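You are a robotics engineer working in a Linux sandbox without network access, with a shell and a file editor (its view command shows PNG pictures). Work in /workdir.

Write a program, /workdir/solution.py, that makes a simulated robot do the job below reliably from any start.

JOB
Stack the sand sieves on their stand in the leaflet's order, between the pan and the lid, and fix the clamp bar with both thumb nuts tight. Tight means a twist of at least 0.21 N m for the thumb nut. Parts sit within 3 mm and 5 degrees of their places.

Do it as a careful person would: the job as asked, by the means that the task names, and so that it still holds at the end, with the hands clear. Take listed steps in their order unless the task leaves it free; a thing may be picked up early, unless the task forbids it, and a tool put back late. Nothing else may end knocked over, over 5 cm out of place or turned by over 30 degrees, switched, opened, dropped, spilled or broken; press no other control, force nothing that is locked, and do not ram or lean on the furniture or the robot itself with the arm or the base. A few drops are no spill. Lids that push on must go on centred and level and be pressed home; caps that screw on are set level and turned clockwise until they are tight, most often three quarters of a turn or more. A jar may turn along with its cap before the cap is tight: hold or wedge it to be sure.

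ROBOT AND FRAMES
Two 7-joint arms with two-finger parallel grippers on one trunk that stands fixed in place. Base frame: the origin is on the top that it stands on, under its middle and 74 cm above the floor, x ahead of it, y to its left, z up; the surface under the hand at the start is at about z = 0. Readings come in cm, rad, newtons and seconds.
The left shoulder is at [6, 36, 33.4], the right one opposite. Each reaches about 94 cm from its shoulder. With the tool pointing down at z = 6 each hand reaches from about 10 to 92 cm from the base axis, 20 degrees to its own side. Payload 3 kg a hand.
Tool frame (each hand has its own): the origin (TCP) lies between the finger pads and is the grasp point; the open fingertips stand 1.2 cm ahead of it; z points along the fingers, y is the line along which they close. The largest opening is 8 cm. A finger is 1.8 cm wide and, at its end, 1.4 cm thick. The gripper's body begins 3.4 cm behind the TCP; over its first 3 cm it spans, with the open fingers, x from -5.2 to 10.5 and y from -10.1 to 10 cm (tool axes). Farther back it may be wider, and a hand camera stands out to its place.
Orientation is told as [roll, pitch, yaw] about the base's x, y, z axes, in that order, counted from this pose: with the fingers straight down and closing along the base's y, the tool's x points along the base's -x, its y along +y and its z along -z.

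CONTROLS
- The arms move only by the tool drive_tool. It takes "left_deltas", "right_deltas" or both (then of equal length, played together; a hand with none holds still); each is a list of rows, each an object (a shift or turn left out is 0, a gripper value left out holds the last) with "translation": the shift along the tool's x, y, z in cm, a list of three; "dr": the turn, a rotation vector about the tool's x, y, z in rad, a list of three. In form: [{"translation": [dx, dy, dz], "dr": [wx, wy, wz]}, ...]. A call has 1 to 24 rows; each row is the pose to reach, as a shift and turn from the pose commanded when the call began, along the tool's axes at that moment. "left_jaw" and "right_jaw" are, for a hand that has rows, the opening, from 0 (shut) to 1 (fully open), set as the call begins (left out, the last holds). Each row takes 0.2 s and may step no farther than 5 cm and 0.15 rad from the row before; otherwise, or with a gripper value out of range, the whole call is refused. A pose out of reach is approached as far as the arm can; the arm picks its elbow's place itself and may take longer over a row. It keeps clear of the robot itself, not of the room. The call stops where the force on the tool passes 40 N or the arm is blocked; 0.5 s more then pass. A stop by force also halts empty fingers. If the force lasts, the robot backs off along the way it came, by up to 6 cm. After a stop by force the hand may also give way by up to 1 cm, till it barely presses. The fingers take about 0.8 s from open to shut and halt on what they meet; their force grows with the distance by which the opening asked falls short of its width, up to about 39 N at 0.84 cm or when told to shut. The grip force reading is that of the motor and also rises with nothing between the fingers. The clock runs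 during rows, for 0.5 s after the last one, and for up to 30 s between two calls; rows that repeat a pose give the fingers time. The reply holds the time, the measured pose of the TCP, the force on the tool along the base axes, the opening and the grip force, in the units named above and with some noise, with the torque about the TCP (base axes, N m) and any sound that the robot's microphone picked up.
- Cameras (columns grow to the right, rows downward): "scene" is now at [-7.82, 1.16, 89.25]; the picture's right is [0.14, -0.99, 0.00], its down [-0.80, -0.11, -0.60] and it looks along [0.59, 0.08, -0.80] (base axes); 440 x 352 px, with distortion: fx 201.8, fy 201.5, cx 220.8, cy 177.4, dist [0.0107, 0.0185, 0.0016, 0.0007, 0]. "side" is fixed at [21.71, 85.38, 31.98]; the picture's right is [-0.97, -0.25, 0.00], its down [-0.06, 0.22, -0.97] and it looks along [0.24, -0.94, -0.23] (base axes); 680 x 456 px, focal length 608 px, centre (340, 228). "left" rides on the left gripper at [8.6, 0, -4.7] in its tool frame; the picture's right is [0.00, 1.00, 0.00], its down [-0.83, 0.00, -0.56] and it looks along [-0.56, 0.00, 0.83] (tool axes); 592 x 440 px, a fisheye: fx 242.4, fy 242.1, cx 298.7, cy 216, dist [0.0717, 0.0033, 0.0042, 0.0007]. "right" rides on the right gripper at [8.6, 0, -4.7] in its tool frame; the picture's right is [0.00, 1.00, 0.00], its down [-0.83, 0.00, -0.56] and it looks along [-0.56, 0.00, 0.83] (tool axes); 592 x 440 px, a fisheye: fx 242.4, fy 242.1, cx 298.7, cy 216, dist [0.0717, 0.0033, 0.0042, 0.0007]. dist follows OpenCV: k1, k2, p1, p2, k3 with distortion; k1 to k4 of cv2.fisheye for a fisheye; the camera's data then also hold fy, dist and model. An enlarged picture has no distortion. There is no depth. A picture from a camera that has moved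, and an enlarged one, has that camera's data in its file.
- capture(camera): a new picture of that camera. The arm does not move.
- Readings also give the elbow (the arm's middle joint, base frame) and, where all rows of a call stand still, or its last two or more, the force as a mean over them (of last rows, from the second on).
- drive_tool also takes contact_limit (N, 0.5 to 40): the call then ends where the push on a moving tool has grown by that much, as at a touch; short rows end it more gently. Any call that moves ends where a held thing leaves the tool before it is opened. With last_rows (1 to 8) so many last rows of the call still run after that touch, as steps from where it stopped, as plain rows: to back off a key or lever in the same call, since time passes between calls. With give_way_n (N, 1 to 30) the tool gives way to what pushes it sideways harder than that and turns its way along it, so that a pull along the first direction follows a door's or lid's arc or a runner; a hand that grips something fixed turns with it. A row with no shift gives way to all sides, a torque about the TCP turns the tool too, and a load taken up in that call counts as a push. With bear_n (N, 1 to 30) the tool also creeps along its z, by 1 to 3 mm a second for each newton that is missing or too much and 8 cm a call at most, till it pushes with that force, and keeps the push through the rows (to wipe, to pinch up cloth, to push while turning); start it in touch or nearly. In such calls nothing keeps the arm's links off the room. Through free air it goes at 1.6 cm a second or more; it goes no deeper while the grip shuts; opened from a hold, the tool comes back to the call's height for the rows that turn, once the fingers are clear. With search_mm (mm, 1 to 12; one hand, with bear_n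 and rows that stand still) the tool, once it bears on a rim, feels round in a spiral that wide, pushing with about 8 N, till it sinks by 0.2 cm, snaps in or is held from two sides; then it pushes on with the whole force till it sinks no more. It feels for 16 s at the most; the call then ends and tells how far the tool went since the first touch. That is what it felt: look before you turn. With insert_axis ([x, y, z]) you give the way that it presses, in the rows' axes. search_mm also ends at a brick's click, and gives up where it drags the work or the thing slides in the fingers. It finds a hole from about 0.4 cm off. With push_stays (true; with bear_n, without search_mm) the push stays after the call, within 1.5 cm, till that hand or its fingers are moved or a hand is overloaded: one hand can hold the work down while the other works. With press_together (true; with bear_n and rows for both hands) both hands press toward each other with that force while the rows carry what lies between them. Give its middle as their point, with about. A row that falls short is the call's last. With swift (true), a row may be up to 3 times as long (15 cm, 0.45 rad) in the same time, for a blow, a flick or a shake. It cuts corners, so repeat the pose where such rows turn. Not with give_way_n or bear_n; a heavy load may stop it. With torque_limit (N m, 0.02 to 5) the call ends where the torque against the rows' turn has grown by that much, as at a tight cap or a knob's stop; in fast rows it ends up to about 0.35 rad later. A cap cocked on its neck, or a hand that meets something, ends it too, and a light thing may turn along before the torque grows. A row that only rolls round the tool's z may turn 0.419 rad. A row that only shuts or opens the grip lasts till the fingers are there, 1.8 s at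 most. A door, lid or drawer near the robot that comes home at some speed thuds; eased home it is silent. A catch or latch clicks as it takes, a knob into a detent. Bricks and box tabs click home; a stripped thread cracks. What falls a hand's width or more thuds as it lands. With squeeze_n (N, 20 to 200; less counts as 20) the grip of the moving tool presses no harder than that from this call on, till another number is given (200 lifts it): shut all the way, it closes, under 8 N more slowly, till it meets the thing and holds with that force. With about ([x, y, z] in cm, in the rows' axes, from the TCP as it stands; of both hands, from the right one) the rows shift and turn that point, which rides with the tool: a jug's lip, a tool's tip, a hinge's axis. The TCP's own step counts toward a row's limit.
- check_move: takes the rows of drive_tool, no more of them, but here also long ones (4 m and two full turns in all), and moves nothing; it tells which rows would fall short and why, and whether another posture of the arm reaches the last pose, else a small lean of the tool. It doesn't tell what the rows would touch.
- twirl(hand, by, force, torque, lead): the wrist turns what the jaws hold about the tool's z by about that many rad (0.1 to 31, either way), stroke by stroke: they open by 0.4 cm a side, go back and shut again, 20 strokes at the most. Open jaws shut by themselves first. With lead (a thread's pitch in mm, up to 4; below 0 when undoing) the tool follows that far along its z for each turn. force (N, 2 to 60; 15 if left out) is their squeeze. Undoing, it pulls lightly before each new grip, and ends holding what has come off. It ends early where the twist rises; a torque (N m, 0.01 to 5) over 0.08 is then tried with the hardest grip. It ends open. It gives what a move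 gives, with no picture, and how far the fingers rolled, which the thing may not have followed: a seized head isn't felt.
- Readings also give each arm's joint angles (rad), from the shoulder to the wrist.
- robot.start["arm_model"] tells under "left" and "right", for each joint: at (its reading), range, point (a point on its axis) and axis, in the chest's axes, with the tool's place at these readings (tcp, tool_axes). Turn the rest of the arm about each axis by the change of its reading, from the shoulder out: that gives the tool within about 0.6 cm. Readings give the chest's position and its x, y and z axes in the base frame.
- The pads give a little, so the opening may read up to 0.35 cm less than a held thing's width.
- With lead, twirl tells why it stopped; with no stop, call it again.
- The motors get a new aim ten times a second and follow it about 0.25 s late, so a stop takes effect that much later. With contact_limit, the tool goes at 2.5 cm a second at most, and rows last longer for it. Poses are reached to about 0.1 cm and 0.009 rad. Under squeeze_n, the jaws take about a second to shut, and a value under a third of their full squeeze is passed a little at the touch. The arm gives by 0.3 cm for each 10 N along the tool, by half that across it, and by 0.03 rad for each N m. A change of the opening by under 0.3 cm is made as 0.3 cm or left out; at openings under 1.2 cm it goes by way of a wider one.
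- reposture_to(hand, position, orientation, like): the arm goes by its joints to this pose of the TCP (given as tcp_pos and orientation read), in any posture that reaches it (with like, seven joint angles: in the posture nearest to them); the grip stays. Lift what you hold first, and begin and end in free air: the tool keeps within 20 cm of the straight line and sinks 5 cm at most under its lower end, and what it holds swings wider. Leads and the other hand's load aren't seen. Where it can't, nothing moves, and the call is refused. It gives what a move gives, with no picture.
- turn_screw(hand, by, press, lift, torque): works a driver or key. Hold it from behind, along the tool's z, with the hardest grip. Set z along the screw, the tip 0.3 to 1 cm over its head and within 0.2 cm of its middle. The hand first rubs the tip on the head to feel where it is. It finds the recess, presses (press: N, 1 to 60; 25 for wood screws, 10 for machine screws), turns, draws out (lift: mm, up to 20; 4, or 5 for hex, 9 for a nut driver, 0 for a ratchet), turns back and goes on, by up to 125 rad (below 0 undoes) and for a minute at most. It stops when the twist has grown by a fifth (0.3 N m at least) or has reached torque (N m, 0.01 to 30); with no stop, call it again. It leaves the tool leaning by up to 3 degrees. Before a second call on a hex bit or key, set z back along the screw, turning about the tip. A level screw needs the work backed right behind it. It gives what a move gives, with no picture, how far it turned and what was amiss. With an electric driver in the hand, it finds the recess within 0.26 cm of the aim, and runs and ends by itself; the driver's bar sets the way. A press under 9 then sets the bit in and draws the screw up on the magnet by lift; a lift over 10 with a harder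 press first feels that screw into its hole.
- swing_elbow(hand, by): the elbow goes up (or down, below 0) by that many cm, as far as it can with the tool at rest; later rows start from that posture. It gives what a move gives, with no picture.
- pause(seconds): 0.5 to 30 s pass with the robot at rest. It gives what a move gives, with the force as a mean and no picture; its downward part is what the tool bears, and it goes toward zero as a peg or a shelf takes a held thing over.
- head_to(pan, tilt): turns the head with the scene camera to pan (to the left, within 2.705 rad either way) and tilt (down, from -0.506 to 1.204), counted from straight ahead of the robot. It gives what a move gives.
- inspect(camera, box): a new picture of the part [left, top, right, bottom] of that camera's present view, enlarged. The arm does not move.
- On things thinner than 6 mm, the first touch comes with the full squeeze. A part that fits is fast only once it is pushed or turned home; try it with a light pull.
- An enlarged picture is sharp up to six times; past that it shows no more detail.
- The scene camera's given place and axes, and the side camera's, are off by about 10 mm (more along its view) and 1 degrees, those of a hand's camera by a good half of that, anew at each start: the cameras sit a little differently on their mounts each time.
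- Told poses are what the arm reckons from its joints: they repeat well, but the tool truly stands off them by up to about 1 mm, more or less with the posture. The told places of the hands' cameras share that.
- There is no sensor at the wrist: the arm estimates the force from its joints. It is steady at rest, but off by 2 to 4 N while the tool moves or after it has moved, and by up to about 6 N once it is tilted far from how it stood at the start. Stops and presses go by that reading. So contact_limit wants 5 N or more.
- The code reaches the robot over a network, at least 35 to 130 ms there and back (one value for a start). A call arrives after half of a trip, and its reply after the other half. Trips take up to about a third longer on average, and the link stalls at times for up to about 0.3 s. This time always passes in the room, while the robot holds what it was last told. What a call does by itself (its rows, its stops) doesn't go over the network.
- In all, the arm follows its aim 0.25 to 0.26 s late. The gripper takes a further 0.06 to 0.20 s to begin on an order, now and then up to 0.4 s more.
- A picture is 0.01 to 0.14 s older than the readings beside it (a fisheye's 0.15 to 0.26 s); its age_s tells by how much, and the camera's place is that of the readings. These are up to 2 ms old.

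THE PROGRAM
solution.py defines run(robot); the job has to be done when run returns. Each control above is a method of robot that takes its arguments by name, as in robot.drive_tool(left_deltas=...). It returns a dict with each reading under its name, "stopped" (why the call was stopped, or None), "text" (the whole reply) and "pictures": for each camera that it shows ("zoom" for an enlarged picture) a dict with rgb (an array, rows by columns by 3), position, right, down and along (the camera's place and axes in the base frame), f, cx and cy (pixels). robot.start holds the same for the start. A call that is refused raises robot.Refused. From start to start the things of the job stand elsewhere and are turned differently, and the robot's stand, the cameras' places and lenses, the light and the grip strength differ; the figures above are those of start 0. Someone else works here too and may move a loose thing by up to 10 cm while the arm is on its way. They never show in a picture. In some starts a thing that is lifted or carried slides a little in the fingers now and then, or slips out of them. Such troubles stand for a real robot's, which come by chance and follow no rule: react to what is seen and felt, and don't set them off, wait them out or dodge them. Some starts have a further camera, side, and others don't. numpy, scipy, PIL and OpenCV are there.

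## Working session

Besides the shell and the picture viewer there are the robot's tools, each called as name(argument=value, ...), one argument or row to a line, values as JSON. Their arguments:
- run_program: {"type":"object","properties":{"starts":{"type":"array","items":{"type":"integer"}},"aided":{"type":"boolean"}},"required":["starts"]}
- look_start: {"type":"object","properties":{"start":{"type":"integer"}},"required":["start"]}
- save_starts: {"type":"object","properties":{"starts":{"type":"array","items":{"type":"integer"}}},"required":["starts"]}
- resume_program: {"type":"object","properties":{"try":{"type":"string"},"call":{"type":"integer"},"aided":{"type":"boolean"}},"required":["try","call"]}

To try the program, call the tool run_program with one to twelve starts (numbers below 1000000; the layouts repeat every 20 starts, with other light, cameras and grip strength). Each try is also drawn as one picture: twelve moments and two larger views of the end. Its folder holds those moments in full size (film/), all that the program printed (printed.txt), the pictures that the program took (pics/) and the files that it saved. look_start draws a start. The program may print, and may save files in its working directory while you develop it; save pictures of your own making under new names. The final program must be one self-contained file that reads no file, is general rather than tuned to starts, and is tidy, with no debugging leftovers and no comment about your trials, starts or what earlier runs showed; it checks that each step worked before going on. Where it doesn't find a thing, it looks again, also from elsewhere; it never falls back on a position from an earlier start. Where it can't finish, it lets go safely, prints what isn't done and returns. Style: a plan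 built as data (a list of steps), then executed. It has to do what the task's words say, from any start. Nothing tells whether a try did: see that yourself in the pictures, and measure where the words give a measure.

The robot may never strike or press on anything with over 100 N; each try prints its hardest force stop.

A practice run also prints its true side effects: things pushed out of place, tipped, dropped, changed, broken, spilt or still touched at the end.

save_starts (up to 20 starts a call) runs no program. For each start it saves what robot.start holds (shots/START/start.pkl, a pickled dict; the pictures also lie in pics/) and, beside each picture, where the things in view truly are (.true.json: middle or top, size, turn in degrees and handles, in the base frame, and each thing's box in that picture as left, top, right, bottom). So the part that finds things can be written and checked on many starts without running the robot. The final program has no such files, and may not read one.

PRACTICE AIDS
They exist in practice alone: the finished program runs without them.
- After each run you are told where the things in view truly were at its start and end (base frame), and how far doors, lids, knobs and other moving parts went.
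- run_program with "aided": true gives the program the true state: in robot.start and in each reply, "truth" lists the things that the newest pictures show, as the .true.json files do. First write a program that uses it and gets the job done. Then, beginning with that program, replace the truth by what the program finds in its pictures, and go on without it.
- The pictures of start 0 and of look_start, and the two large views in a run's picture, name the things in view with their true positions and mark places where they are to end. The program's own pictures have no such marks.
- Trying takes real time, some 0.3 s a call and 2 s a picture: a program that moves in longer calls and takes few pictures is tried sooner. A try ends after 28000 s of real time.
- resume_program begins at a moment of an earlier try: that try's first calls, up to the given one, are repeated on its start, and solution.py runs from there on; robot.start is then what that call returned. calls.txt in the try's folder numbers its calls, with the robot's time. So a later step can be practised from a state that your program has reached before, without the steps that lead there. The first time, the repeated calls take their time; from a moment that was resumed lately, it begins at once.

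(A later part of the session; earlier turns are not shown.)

View /workdir/view/scenes.png

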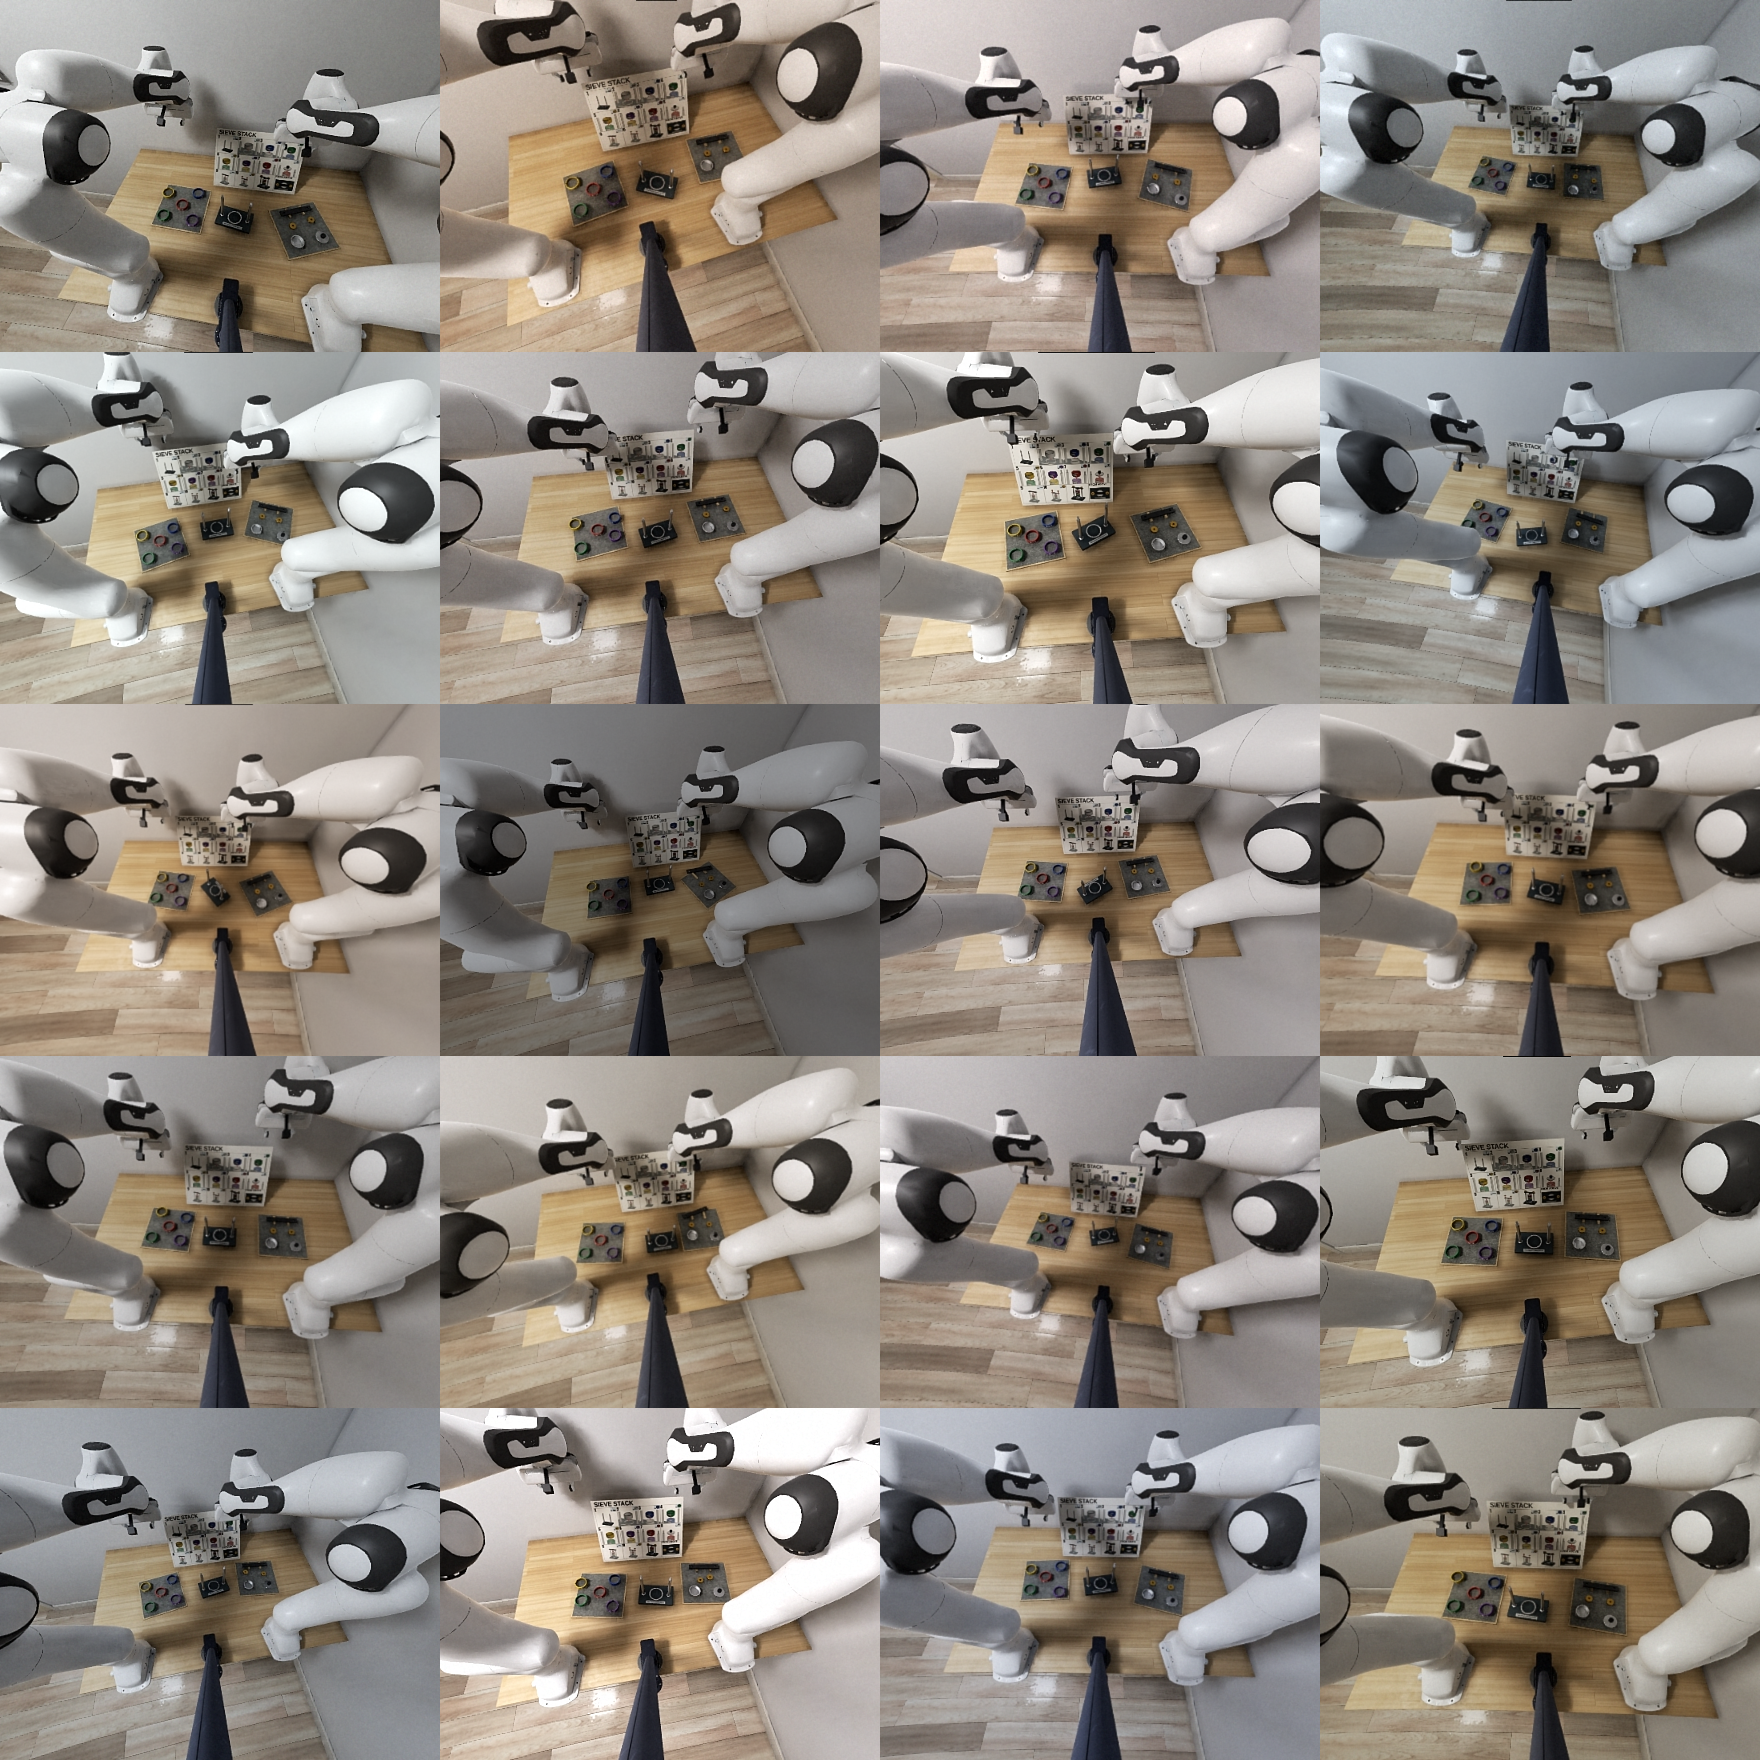

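```bash
cd /workdir; cat > dev/base.py <<'E'
import numpy as np, cv2, pickle, time
from scipy.spatial.transform import Rotation as Rot
R0=np.diag([-1.,1.,-1.])
def rot_of(o): return Rot.from_euler('xyz',o).as_matrix()@R0
class Arm:
    def __init__(s,robot,name):
        s.r=robot; s.n=name; s.sync(robot.start)
    def sync(s,rep):
        s.p=np.array(rep[s.n+'_tcp_pos'],float); s.R=rot_of(rep[s.n+'_orientation'])
    def go(s,p,R=None,jaw=None,step=4.0,**kw):
        p=np.array(p,float); R=s.R if R is None else R
        while True:
            d=s.R.T@(p-s.p); w=Rot.from_matrix(s.R.T@R).as_rotvec()
            n=max(1,int(np.ceil(max(np.linalg.norm(d)/step,np.linalg.norm(w)/0.14))))
            m=min(n,24)
            rows=[{'translation':list(d*(i+1)/n),'dr':list(w*(i+1)/n)} for i in range(m)]
            a={s.n+'_deltas':rows}
            if jaw is not None: a[s.n+'_jaw']=jaw
            rep=s.r.drive_tool(**a,**kw)
            s.p=s.p+s.R@(d*m/n); s.R=s.R@Rot.from_rotvec(w*m/n).as_matrix()
            if rep['stopped']: print('STOP',rep['stopped']); s.sync(rep); return rep
            if m==n: return rep
def ori(roll=0,pitch=0,yaw=0): return rot_of(np.radians([roll,pitch,yaw]))
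E
cat dev/base.py > solution.py; cat >> solution.py <<'E'
def run(robot):
    L=Arm(robot,'left'); R=Arm(robot,'right')
    print(robot.start.get('truth'))
    t=time.time()
    rep=R.go([35,-30,25]); print(rep['text'], list(rep), list(rep['pictures']), time.time()-t)
    rep=robot.capture(camera='right'); print(rep['text'],list(rep['pictures']), time.time()-t)
    rep=robot.inspect(camera='scene',box=[205,120,315,200]); print(rep['text'], {k:(v if k!='rgb' else v.shape) for k,v in rep['pictures']['zoom'].items()}, time.time()-t)
    rep=robot.inspect(camera='side',box=[320,160,450,330])
    rep=robot.inspect(camera='side',box=[360,160,420,220])
    rep=robot.inspect(camera='side',box=[190,360,290,440])
    rep=R.go([38,-30,12]); robot.capture(camera='right')
    rep=robot.inspect(camera='right',box=[200,100,400,260]); print(rep['text'], {k:(v if k!='rgb' else v.shape) for k,v in rep['pictures']['zoom'].items()}, time.time()-t)
    rep=R.go([38,-30,30])
    rep=R.go([40,-6,30],ori(0,-25,0)); print(rep['text']); robot.capture(camera='right')
    for b in ([130,100,300,230],[290,100,460,230],[130,210,300,340],[290,210,460,340]): robot.inspect(camera='right',box=b)
    rep=R.go([30,1,26],ori(0,0,0)); print(rep['text']); robot.capture(camera='right')
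    rep=L.go([38,27,15]); robot.capture(camera='left')
E
```

```text
(no output)
```

run_program(
  starts=[0],
  aided=true,
)

```text
start 0: the program ran to its end; ended at 11 s after 20 calls; force stops 0; side effects: none; picture: runs/003_start0/film.png
truly, at the start (base frame, cm): sieve stand middle [34.8, 1.3, 9.6], turned -100.0 degrees; sieve pan middle [27.3, -26.3, 2.1], turned -69.0 degrees; blue sieve middle [45.4, 20.8, 2.2], turned -17.0 degrees; green sieve middle [31.1, 34.3, 2.2], turned -92.0 degrees; yellow sieve middle [43.5, 35.7, 2.2], turned -150.0 degrees; purple sieve middle [30.5, 20.3, 2.2], turned -92.0 degrees; red sieve middle [37.8, 27.0, 2.2], turned -92.0 degrees; sieve lid middle [31.6, -37.5, 2.3], turned -69.0 degrees; clamp bar middle [42.6, -26.9, 2.3], turned -69.0 degrees; thumb nut middle [34.7, -25.1, 1.7], turned -69.0 degrees; thumb nut middle [39.0, -33.6, 1.7], turned -152.0 degrees; sieve leaflet middle [62.6, -6.5, 13.3], turned -90.0 degrees; clamp board middle [35.1, -29.8, 1.0], turned -69.0 degrees; sieve board middle [37.8, 27.0, 0.5], turned -92.0 degrees
truly, at the end (base frame, cm): sieve stand middle [34.8, 1.3, 9.6], turned -100.0 degrees; sieve pan middle [27.3, -26.3, 2.1], turned -69.0 degrees; blue sieve middle [45.4, 20.8, 2.2], turned -17.0 degrees; green sieve middle [31.1, 34.3, 2.2], turned -92.0 degrees; yellow sieve middle [43.5, 35.7, 2.2], turned -150.0 degrees; purple sieve middle [30.5, 20.3, 2.2], turned -92.0 degrees; red sieve middle [37.8, 27.0, 2.2], turned -92.0 degrees; sieve lid middle [31.6, -37.5, 2.3], turned -69.0 degrees; clamp bar middle [42.6, -26.9, 2.3], turned -69.0 degrees; thumb nut middle [34.7, -25.1, 1.7], turned -69.0 degrees; thumb nut middle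 [39.0, -33.6, 1.7], turned -152.0 degrees; sieve board middle [37.8, 27.0, 0.5], turned -92.0 degrees; sieve leaflet middle [62.6, -6.5, 13.3], turned -90.0 degrees; clamp board middle [35.1, -29.8, 1.0], turned -69.0 degrees
, 'right_force', 'right_ft_torque', 'right_opening', 'right_grip_force', 'right_joint angles', 'right_elbow', "right joints allow a turn about the tool's z of", 'chest position', 'chest axes', 'head pan, tilt', 'truth', 'pictures'] [] 1.0566997528076172
taken ['right'] 2.5762217044830322
4.01 times; it has an f, cx and cy of its own {'position': array([-7.82,  1.16, 89.25]), 'right': array([ 0.1399, -0.9902,  0.    ]), 'down': array([-0.7953, -0.1124, -0.5957]), 'along': array([ 0.5898,  0.0834, -0.8032]), 'f': 810.1, 'cx': 63.3, 'cy': 245.2, 'age_s': 0.04, 'rgb': (351, 440, 3)} 3.201364755630493
2.65 times; it has an f, cx and cy of its own {'position': array([ 29.35, -29.97,  16.72]), 'right': array([-7.e-04,  1.e+00, -1.e-04]), 'down': array([8.277e-01, 6.000e-04, 5.612e-01]), 'along': array([ 5.612e-01,  4.000e-04, -8.277e-01]), 'f': 641.6, 'cx': 291.6, 'cy': 406.2, 'age_s': 0.195, 'rgb': (592, 592, 3)} 8.604971647262573
time: 7.4
left_tcp_pos: [60.44, 33.06, 33.89]
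left_orientation: [0.002, 0.0, -0.001]
left_force: [0.4, -1.4, 0.0]
left_ft_torque: [0.16, -0.03, 0.07]
left_opening: 8.0
left_grip_force: 0.0
left_joint angles: [0.066, -0.012, -0.012, 2.065, -0.002, 1.087, 0.054]
left_elbow: [13.89, 35.62, 65.08]
right_tcp_pos: [39.96, -5.94, 29.95]
right_orientation: [0.004, -0.433, -0.002]
right_force: [-1.1, -1.0, 0.1]
right_ft_torque: [0.29, -0.11, 0.01]
right_opening: 8.0
right_grip_force: 0.0
right_joint angles: [0.176, -0.445, 0.621, 2.66, -0.093, 0.538, 0.864]
right_elbow: [-2.3, -32.6, 64.79]
right joints allow a turn about the tool's z of: [1.92, -4.887]
chest position: [0.02, 0.0, 33.4]
chest axes: [[1.0, 0.0, 0.0], [0.0, 1.0, 0.0], [0.0, 0.0, 1.0]]
head pan, tilt: [0.141, 0.932]
time: 9.1
left_tcp_pos: [60.44, 33.04, 33.89]
left_orientation: [0.002, 0.0, -0.001]
left_force: [0.4, -1.2, -0.1]
left_ft_torque: [0.13, -0.01, 0.08]
left_opening: 8.0
left_grip_force: 0.0
left_joint angles: [0.066, -0.012, -0.01, 2.065, -0.002, 1.087, 0.054]
left_elbow: [13.89, 35.62, 65.08]
right_tcp_pos: [29.93, 1.03, 26.0]
right_orientation: [0.0, -0.005, -0.004]
right_force: [-0.6, -0.9, 0.3]
right_ft_torque: [0.24, 0.06, -0.04]
right_opening: 8.0
right_grip_force: 0.1
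right_joint angles: [0.374, -0.274, 0.621, 2.517, 0.204, 0.857, 0.846]
right_elbow: [2.3, -32.31, 65.61]
right joints allow a turn about the tool's z of: [1.745, -4.538]
chest position: [0.02, 0.0, 33.4]
chest axes: [[1.0, 0.0, 0.0], [0.0, 1.0, 0.0], [0.0, 0.0, 1.0]]
head pan, tilt: [0.141, 0.932]
```

```bash
cd /workdir; ls runs/003_start0 runs/003_start0/*/; cat runs/003_start0/calls.txt | cut -c1-200; head -c 3500 runs/003_start0/printed.txt | tail -c 1500
```

```text
runs/003_start0:
calls.txt
film
film.png
pics
printed.txt
solution.py

runs/003_start0/film/:
00_0s.png
01_0s.png
02_5s.png
03_5s.png
04_5s.png
05_5s.png
06_11s.png
07_11s.png
08_11s.png
09_11s.png
10_11s.png
11_11s.png

runs/003_start0/pics/:
000_left.json
000_left.png
000_right.json
000_right.png
000_scene.json
000_scene.png
000_side.json
000_side.png
002_right.json
002_right.png
003_zoom.json
003_zoom.png
004_zoom.json
004_zoom.png
005_zoom.json
005_zoom.png
006_zoom.json
006_zoom.png
008_right.json
008_right.png
009_zoom.json
009_zoom.png
013_right.json
013_right.png
014_zoom.json
014_zoom.png
015_zoom.json
015_zoom.png
016_zoom.json
016_zoom.png
017_zoom.json
017_zoom.png
019_right.json
019_right.png
022_left.json
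022_left.png
1 1.8 s drive_tool
2 1.9 s capture
3 1.9 s inspect
4 2.0 s inspect
5 2.1 s inspect
6 2.1 s inspect
7 3.5 s drive_tool
8 3.6 s capture
9 3.6 s inspect
10 5.2 s drive_tool
11 7.4 s drive_tool
12 7.4 s capture
13 7.5 s inspect
14 7.6 s inspect
15 7.7 s inspect
16 7.7 s inspect
17 9.1 s drive_tool
18 9.2 s capture
19 11.3 s drive_tool
20 11.4 s capture
0
left_grip_force: 0.0
left_joint angles: [0.066, -0.01, -0.01, 2.065, -0.002, 1.087, 0.054]
left_elbow: [13.89, 35.62, 65.08]
right_tcp_pos: [34.97, -30.01, 24.95]
right_orientation: [0.004, -0.002, 0.0]
right_force: [0.6, 0.3, -0.4]
right_ft_torque: [0.1, 0.21, 0.0]
right_opening: 8.0
right_grip_force: 0.1
right_joint angles: [0.199, -0.723, 0.005, 2.951, 0.007, 0.909, 0.197]
right_elbow: [-8.41, -38.89, 62.59]
right joints allow a turn about the tool's z of: [2.618, -4.712]
chest position: [0.02, 0.0, 33.4]
chest axes: [[1.0, 0.0, 0.0], [0.0, 1.0, 0.0], [0.0, 0.0, 1.0]]
head pan, tilt: [0.141, 0.932] ['stopped', 'text', 'time', 'left_tcp_pos', 'left_orientation', 'left_force', 'left_ft_torque', 'left_opening', 'left_grip_force', 'left_joint angles', 'left_elbow', 'right_tcp_pos', 'right_orientation', 'right_force', 'right_ft_torque', 'right_opening', 'right_grip_force', 'right_joint angles', 'right_elbow', "right joints allow a turn about the tool's z of", 'chest position', 'chest axes', 'head pan, tilt', 'truth', 'pictures'] [] 1.0566997528076172
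taken ['right'] 2.5762217044830322
4.01 times; it has an f, cx and cy of its own {'position': array([-7.82,  1.16, 89.25]), 'right': array([ 0.1399, -0.9902,  0.    ]), 'down': array([-0.7953, -0.1124, -0.5957]), 'along': array([ 0.5898,  0.0834, -0.8032]), 'f': 810.1, 'cx': 63.3, 'cy': 245.2, 'age_s': 0.04, 'rgb': (351, 440, 3)} 3.201364755630493
2.65 times; it has an f, cx and cy of its own {'position': array([ 29.35, -29.97,  
```

View /workdir/runs/003_start0/film.png

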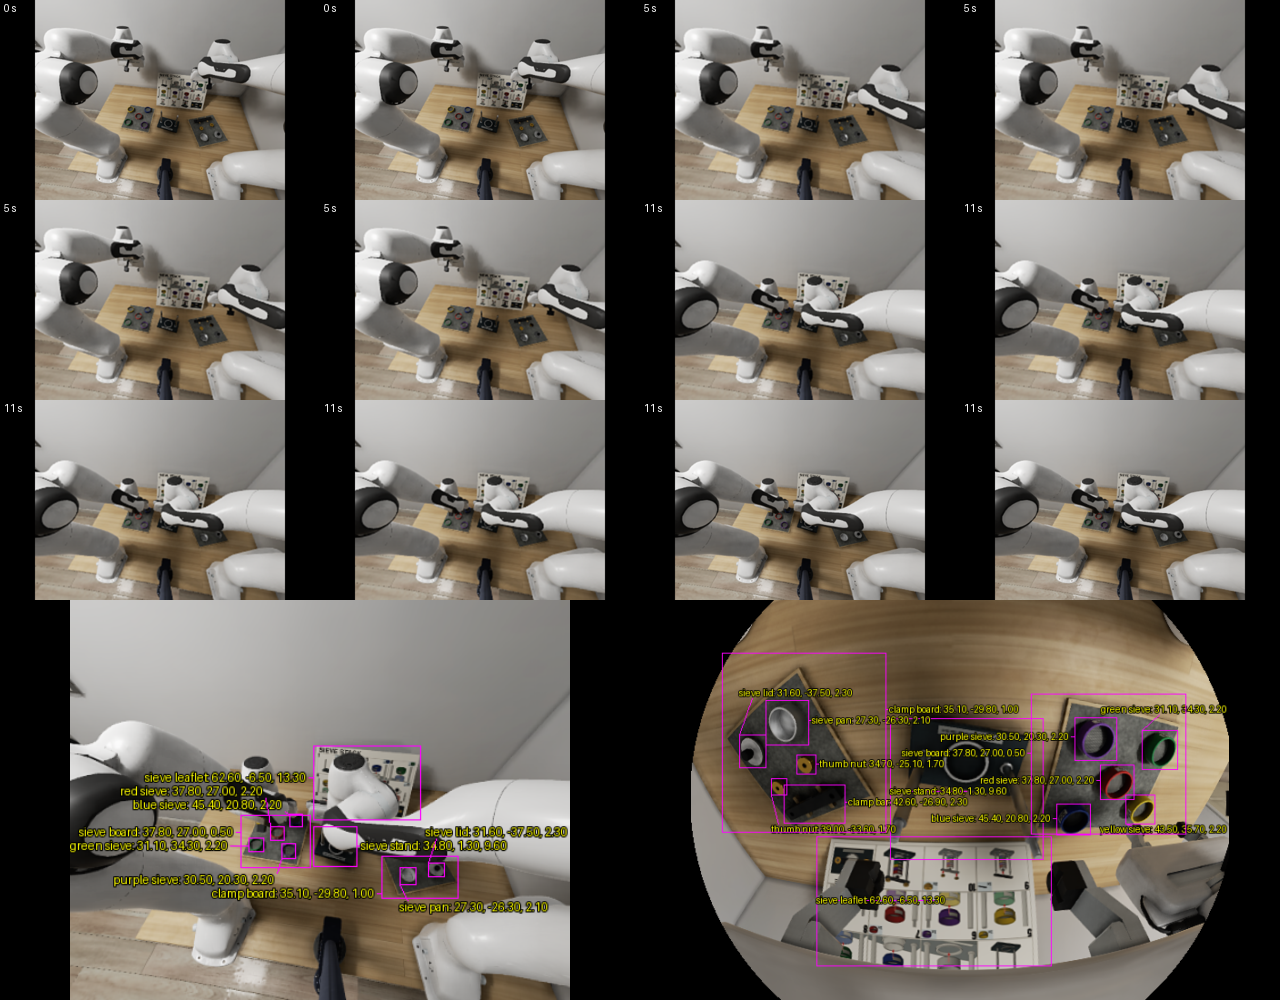

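View /workdir/runs/003_start0/pics/003_zoom.png

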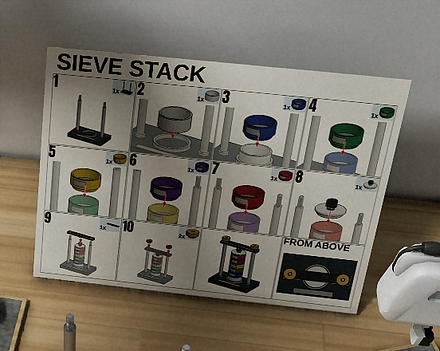

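View /workdir/runs/003_start0/pics/013_right.png

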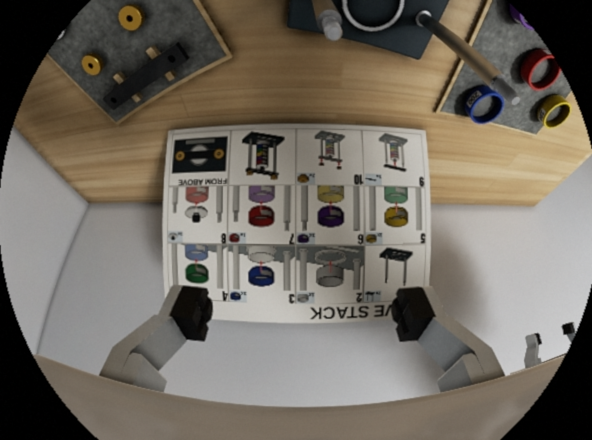

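```bash
cd /workdir; cat > dev/mont.py <<'E'
import sys
from PIL import Image
out=sys.argv[1]; cols=int(sys.argv[2]); fs=sys.argv[3:]
ims=[]
for f in fs:
    r=f.endswith('@'); im=Image.open(f.rstrip('@')).convert('RGB')
    ims.append(im.rotate(180) if r else im)
w=max(i.width for i in ims); h=max(i.height for i in ims)
W=Image.new('RGB',(w*cols,h*((len(ims)+cols-1)//cols)))
for i,im in enumerate(ims): W.paste(im,(w*(i%cols),h*(i//cols)))
W.save(out)
E
P=runs/003_start0/pics; python3 dev/mont.py view/a.png 2 $P/017_zoom.png@ $P/016_zoom.png@ $P/015_zoom.png@ $P/014_zoom.png@;  python3 dev/mont.py view/b.png 3 $P/004_zoom.png $P/005_zoom.png $P/006_zoom.png $P/008_right.png $P/009_zoom.png $P/022_left.png
```

```text
(no output)
```

View /workdir/view/a.png

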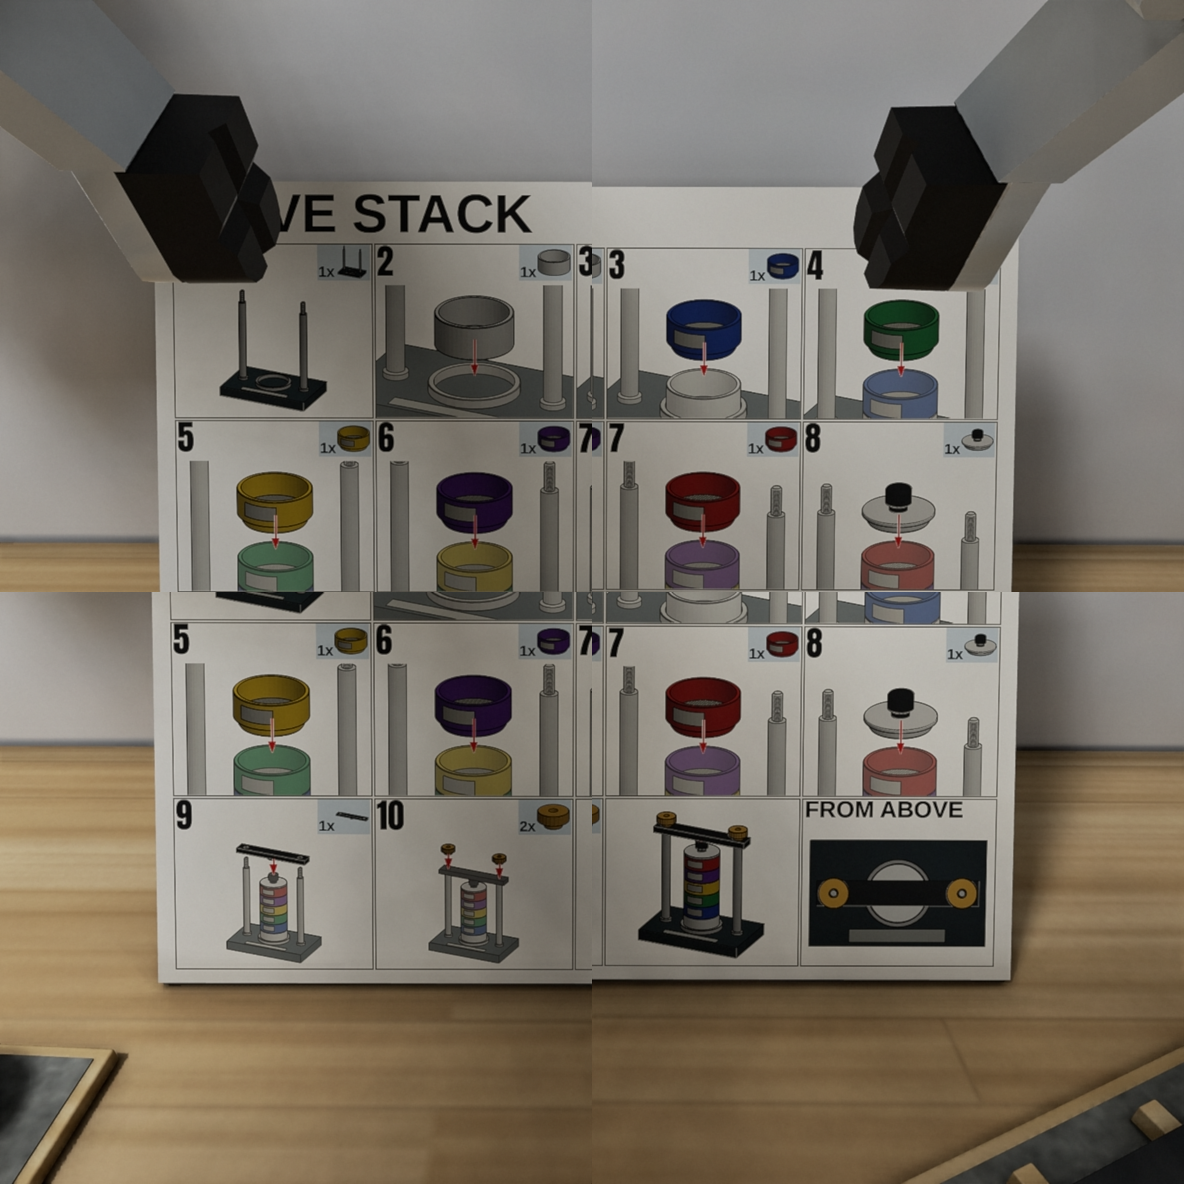

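View /workdir/view/b.png

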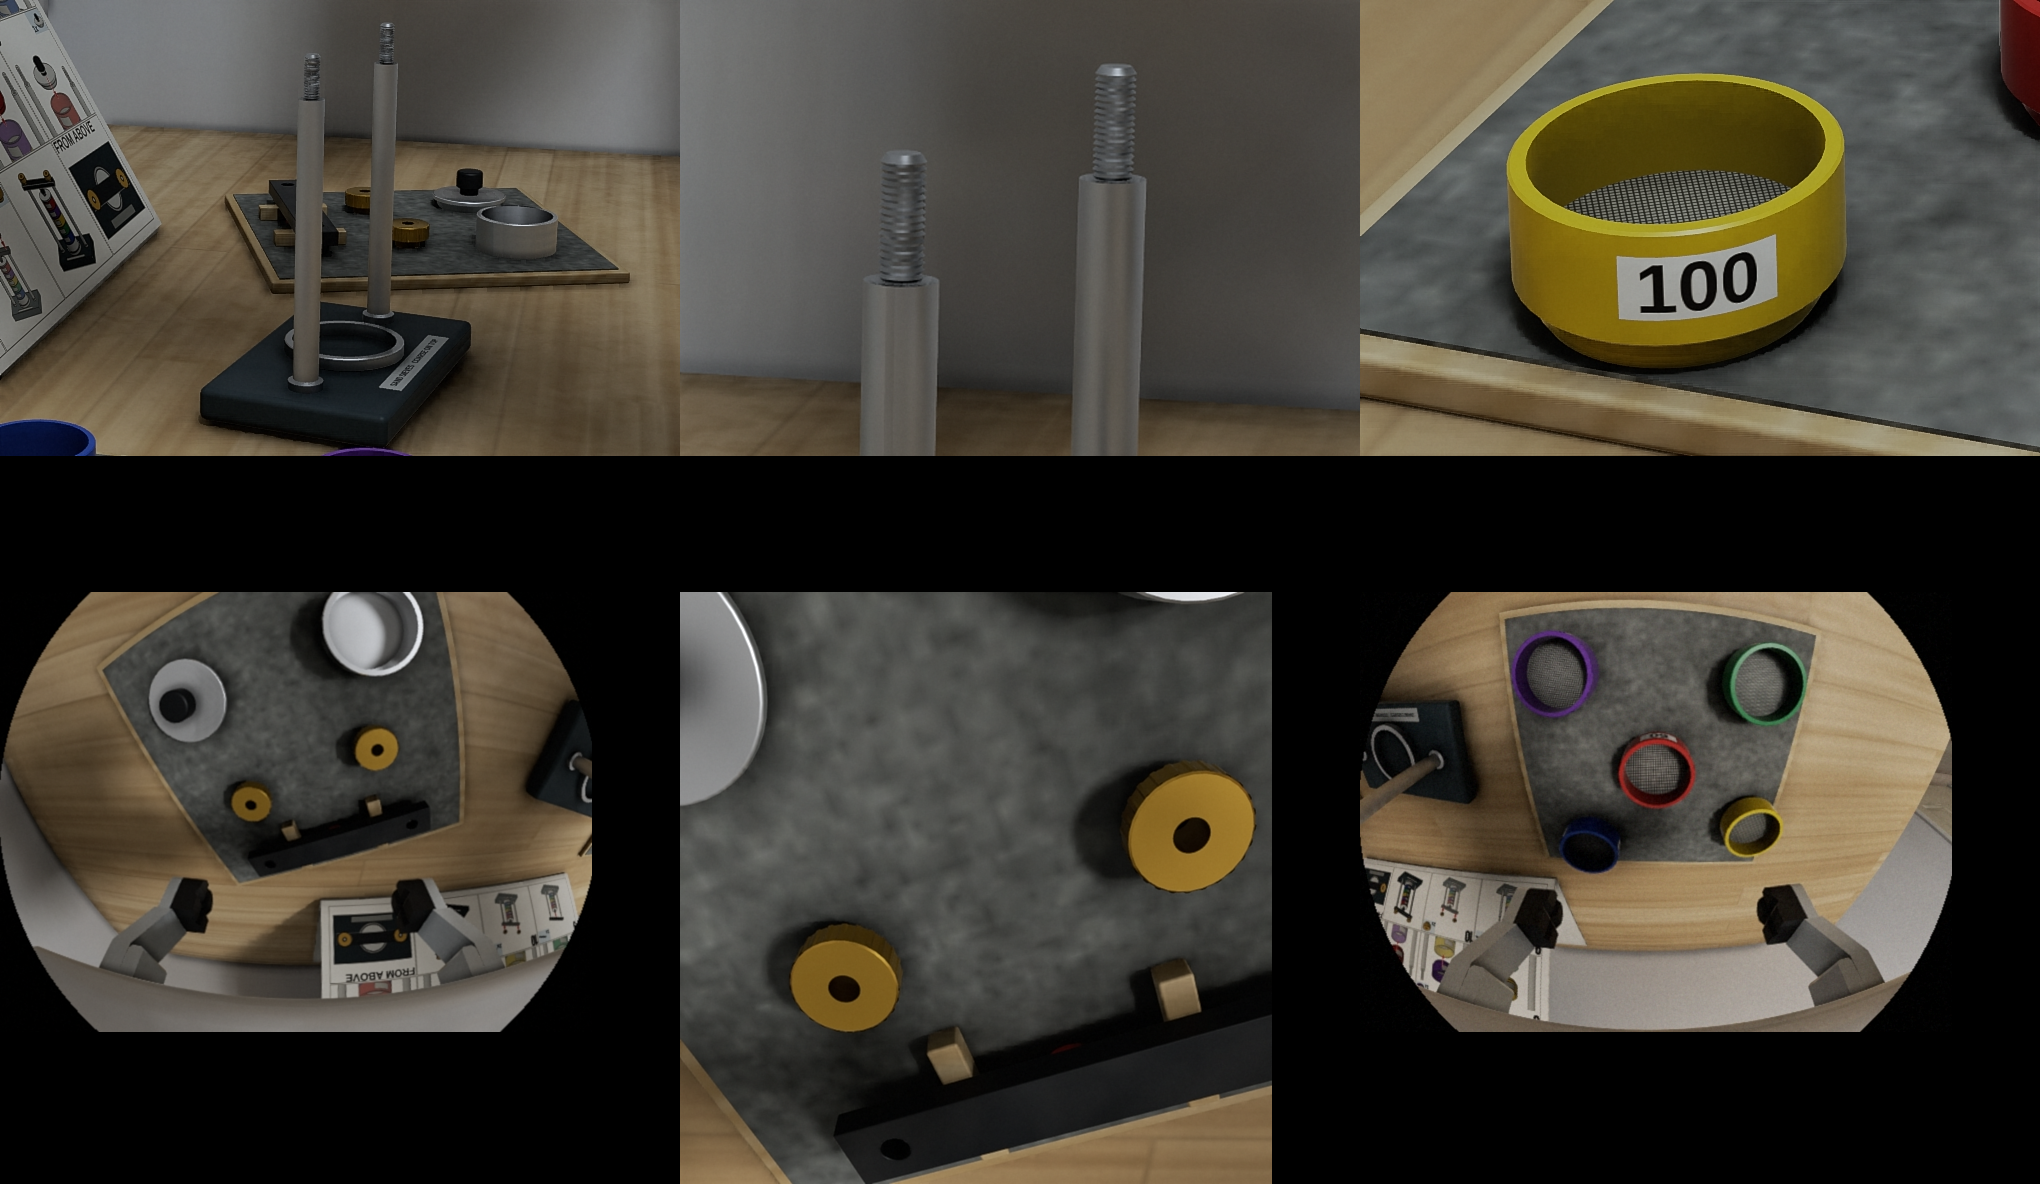

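```bash
cd /workdir; cat dev/base.py > solution.py; cat >> solution.py <<'E'
def run(robot):
    L=Arm(robot,'left'); R=Arm(robot,'right')
    P={}
    def keep(n,rep,c='zoom'):
        P[n]=(rep['pictures'][c],{k:v for k,v in rep.items() if k not in('pictures','text')})
        cv2.imwrite(n+'.png',rep['pictures'][c]['rgb'][:,:,::-1])
    rep=L.go([34,33,20]); rep=L.go([34,33,11],ori(0,0,14)); keep('h0',robot.capture(camera='side'),'side')
    rep=L.go([34,33,11],ori(0,0,104)); keep('h1',robot.capture(camera='side'),'side')
    rep=L.go([34,33,11],ori(0,0,104),jaw=0.0); robot.pause(seconds=1); keep('h2',robot.inspect(camera='side',box=[270,230,410,350]))
    keep('f0',robot.inspect(camera='left',box=[230,260,370,400]))
    rep=L.go([34,33,11],ori(0,0,104),jaw=0.7); robot.pause(seconds=1); keep('h3',robot.inspect(camera='side',box=[270,230,410,350]))
    keep('f1',robot.inspect(camera='left',box=[160,250,440,400]))
    rep=L.go([34,33,11],ori(0,0,-76)); keep('h4',robot.capture(camera='side'),'side')
    rep=L.go([34,33,32],ori(0,0,0))
    rep=L.go([40,1,30],ori(0,0,0)); print(rep['text']); keep('top0',robot.capture(camera='left'),'left')
    keep('top0z',robot.inspect(camera='left',box=[200,10,400,170]))
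    rep=L.go([37,1,28],ori(0,0,90)); print(rep['text']); keep('top1',robot.capture(camera='left'),'left')
    rep=L.go([40,31,30],ori(0,0,0))
    R.go([40,-27,30])
    R.go([38,-28,8],ori(0,-20,20)); keep('bar0',robot.capture(camera='right'),'right')
    keep('bar0z',robot.inspect(camera='right',box=[170,100,430,260]))
    keep('s1',robot.inspect(camera='side',box=[340,215,420,265]))
    keep('s2',robot.inspect(camera='side',box=[400,210,480,260]))
    keep('s3',robot.inspect(camera='side',box=[330,265,440,335]))
    pickle.dump(P,open('P.pkl','wb'))
E
```

```text
(no output)
```

run_program(
  starts=[0],
  aided=true,
)

```text
start 0: the program ran to its end; ended at 30 s after 29 calls; force stops 0; side effects: none; picture: runs/004_start0/film.png
truly, at the start (base frame, cm): sieve stand middle [34.8, 1.3, 9.6], turned -100.0 degrees; sieve pan middle [27.3, -26.3, 2.1], turned -69.0 degrees; blue sieve middle [45.4, 20.8, 2.2], turned -17.0 degrees; green sieve middle [31.1, 34.3, 2.2], turned -92.0 degrees; yellow sieve middle [43.5, 35.7, 2.2], turned -150.0 degrees; purple sieve middle [30.5, 20.3, 2.2], turned -92.0 degrees; red sieve middle [37.8, 27.0, 2.2], turned -92.0 degrees; sieve lid middle [31.6, -37.5, 2.3], turned -69.0 degrees; clamp bar middle [42.6, -26.9, 2.3], turned -69.0 degrees; thumb nut middle [34.7, -25.1, 1.7], turned -69.0 degrees; thumb nut middle [39.0, -33.6, 1.7], turned -152.0 degrees; sieve leaflet middle [62.6, -6.5, 13.3], turned -90.0 degrees; clamp board middle [35.1, -29.8, 1.0], turned -69.0 degrees; sieve board middle [37.8, 27.0, 0.5], turned -92.0 degrees
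truly, at the end (base frame, cm): sieve stand middle [34.8, 1.3, 9.6], turned -100.0 degrees; sieve pan middle [27.3, -26.3, 2.1], turned -69.0 degrees; blue sieve middle [45.4, 20.8, 2.2], turned -17.0 degrees; green sieve middle [31.1, 34.3, 2.2], turned -92.0 degrees; yellow sieve middle [43.5, 35.7, 2.2], turned -150.0 degrees; purple sieve middle [30.5, 20.3, 2.2], turned -92.0 degrees; red sieve middle [37.8, 27.0, 2.2], turned -92.0 degrees; sieve lid middle [31.6, -37.5, 2.3], turned -69.0 degrees; clamp bar middle [42.6, -26.9, 2.3], turned -69.0 degrees; thumb nut middle [34.7, -25.1, 1.7], turned -69.0 degrees; thumb nut middle [39.0, -33.6, 1.7], turned -152.0 degrees; clamp board middle [35.1, -29.8, 1.0], turned -69.0 degrees; sieve leaflet middle [62.6, -6.5, 13.3], turned -90.0 degrees; sieve board middle [37.8, 27.0, 0.5], turned -92.0 degrees
time: 19.7
left_tcp_pos: [37.62, 65.29, 8.9]
left_orientation: [-0.002, 0.003, 2.847]
left_force: [-0.1, -0.2, 0.7]
left_ft_torque: [0.07, 0.06, 0.04]
left_opening: 5.56
left_grip_force: 0.1
left_joint angles: [-2.382, -1.011, 1.785, 2.503, 1.37, 1.005, 1.222]
left_elbow: [31.61, 22.8, 48.7]
right_tcp_pos: [51.78, -19.43, 33.82]
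right_orientation: [0.0, 0.0, 0.0]
right_force: [-1.0, -0.6, -1.7]
right_ft_torque: [0.18, -0.04, -0.07]
right_opening: 8.0
right_grip_force: 0.0
right_joint angles: [0.251, -0.185, 0.091, 2.262, 0.019, 1.063, 0.332]
right_elbow: [7.98, -34.71, 65.99]
left joints allow a turn about the tool's z of: [5.236, -0.873]
chest position: [0.02, 0.0, 33.4]
chest axes: [[1.0, 0.0, 0.0], [0.0, 1.0, 0.0], [0.0, 0.0, 1.0]]
head pan, tilt: [0.141, 0.932]
time: 22.6
left_tcp_pos: [39.11, 64.91, 7.9]
left_orientation: [-0.002, -0.002, -2.599]
left_force: [1.9, 0.8, -1.7]
left_ft_torque: [-0.25, 0.34, 0.07]
left_opening: 5.56
left_grip_force: 0.1
left_joint angles: [-2.339, -1.251, 1.761, 2.463, 1.508, 1.204, 2.066]
left_elbow: [33.02, 19.69, 41.79]
left hand out of reach, approached as far as the arm can: row 7 (row 7: joint 7 at its end (1 is at the shoulder); short by 0.2 cm and 0.07 rad)
right_tcp_pos: [51.78, -19.43, 33.83]
right_orientation: [0.0, 0.0, 0.0]
right_force: [-0.7, -0.4, -1.1]
right_ft_torque: [0.13, 0.0, -0.07]
right_opening: 8.0
right_grip_force: 0.0
right_joint angles: [0.251, -0.185, 0.091, 2.262, 0.019, 1.063, 0.332]
right_elbow: [7.98, -34.71, 65.99]
left joints allow a turn about the tool's z of: [5.76, 0.0]
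chest position: [0.02, 0.0, 33.4]
chest axes: [[1.0, 0.0, 0.0], [0.0, 1.0, 0.0], [0.0, 0.0, 1.0]]
head pan, tilt: [0.141, 0.932]
```

```bash
cd /workdir; P=runs/004_start0; ls $P; python3 dev/mont.py view/a.png 3 $P/h0.png $P/h1.png $P/h2.png $P/h3.png $P/f0.png $P/f1.png;  python3 dev/mont.py view/b.png 3 $P/bar0.png $P/bar0z.png $P/s1.png $P/s2.png $P/s3.png
```

```text
P.pkl
bar0.png
bar0z.png
calls.txt
f0.png
f1.png
film
film.png
h0.png
h1.png
h2.png
h3.png
h4.png
pics
printed.txt
s1.png
s2.png
s3.png
solution.py
top0.png
top0z.png
top1.png
```

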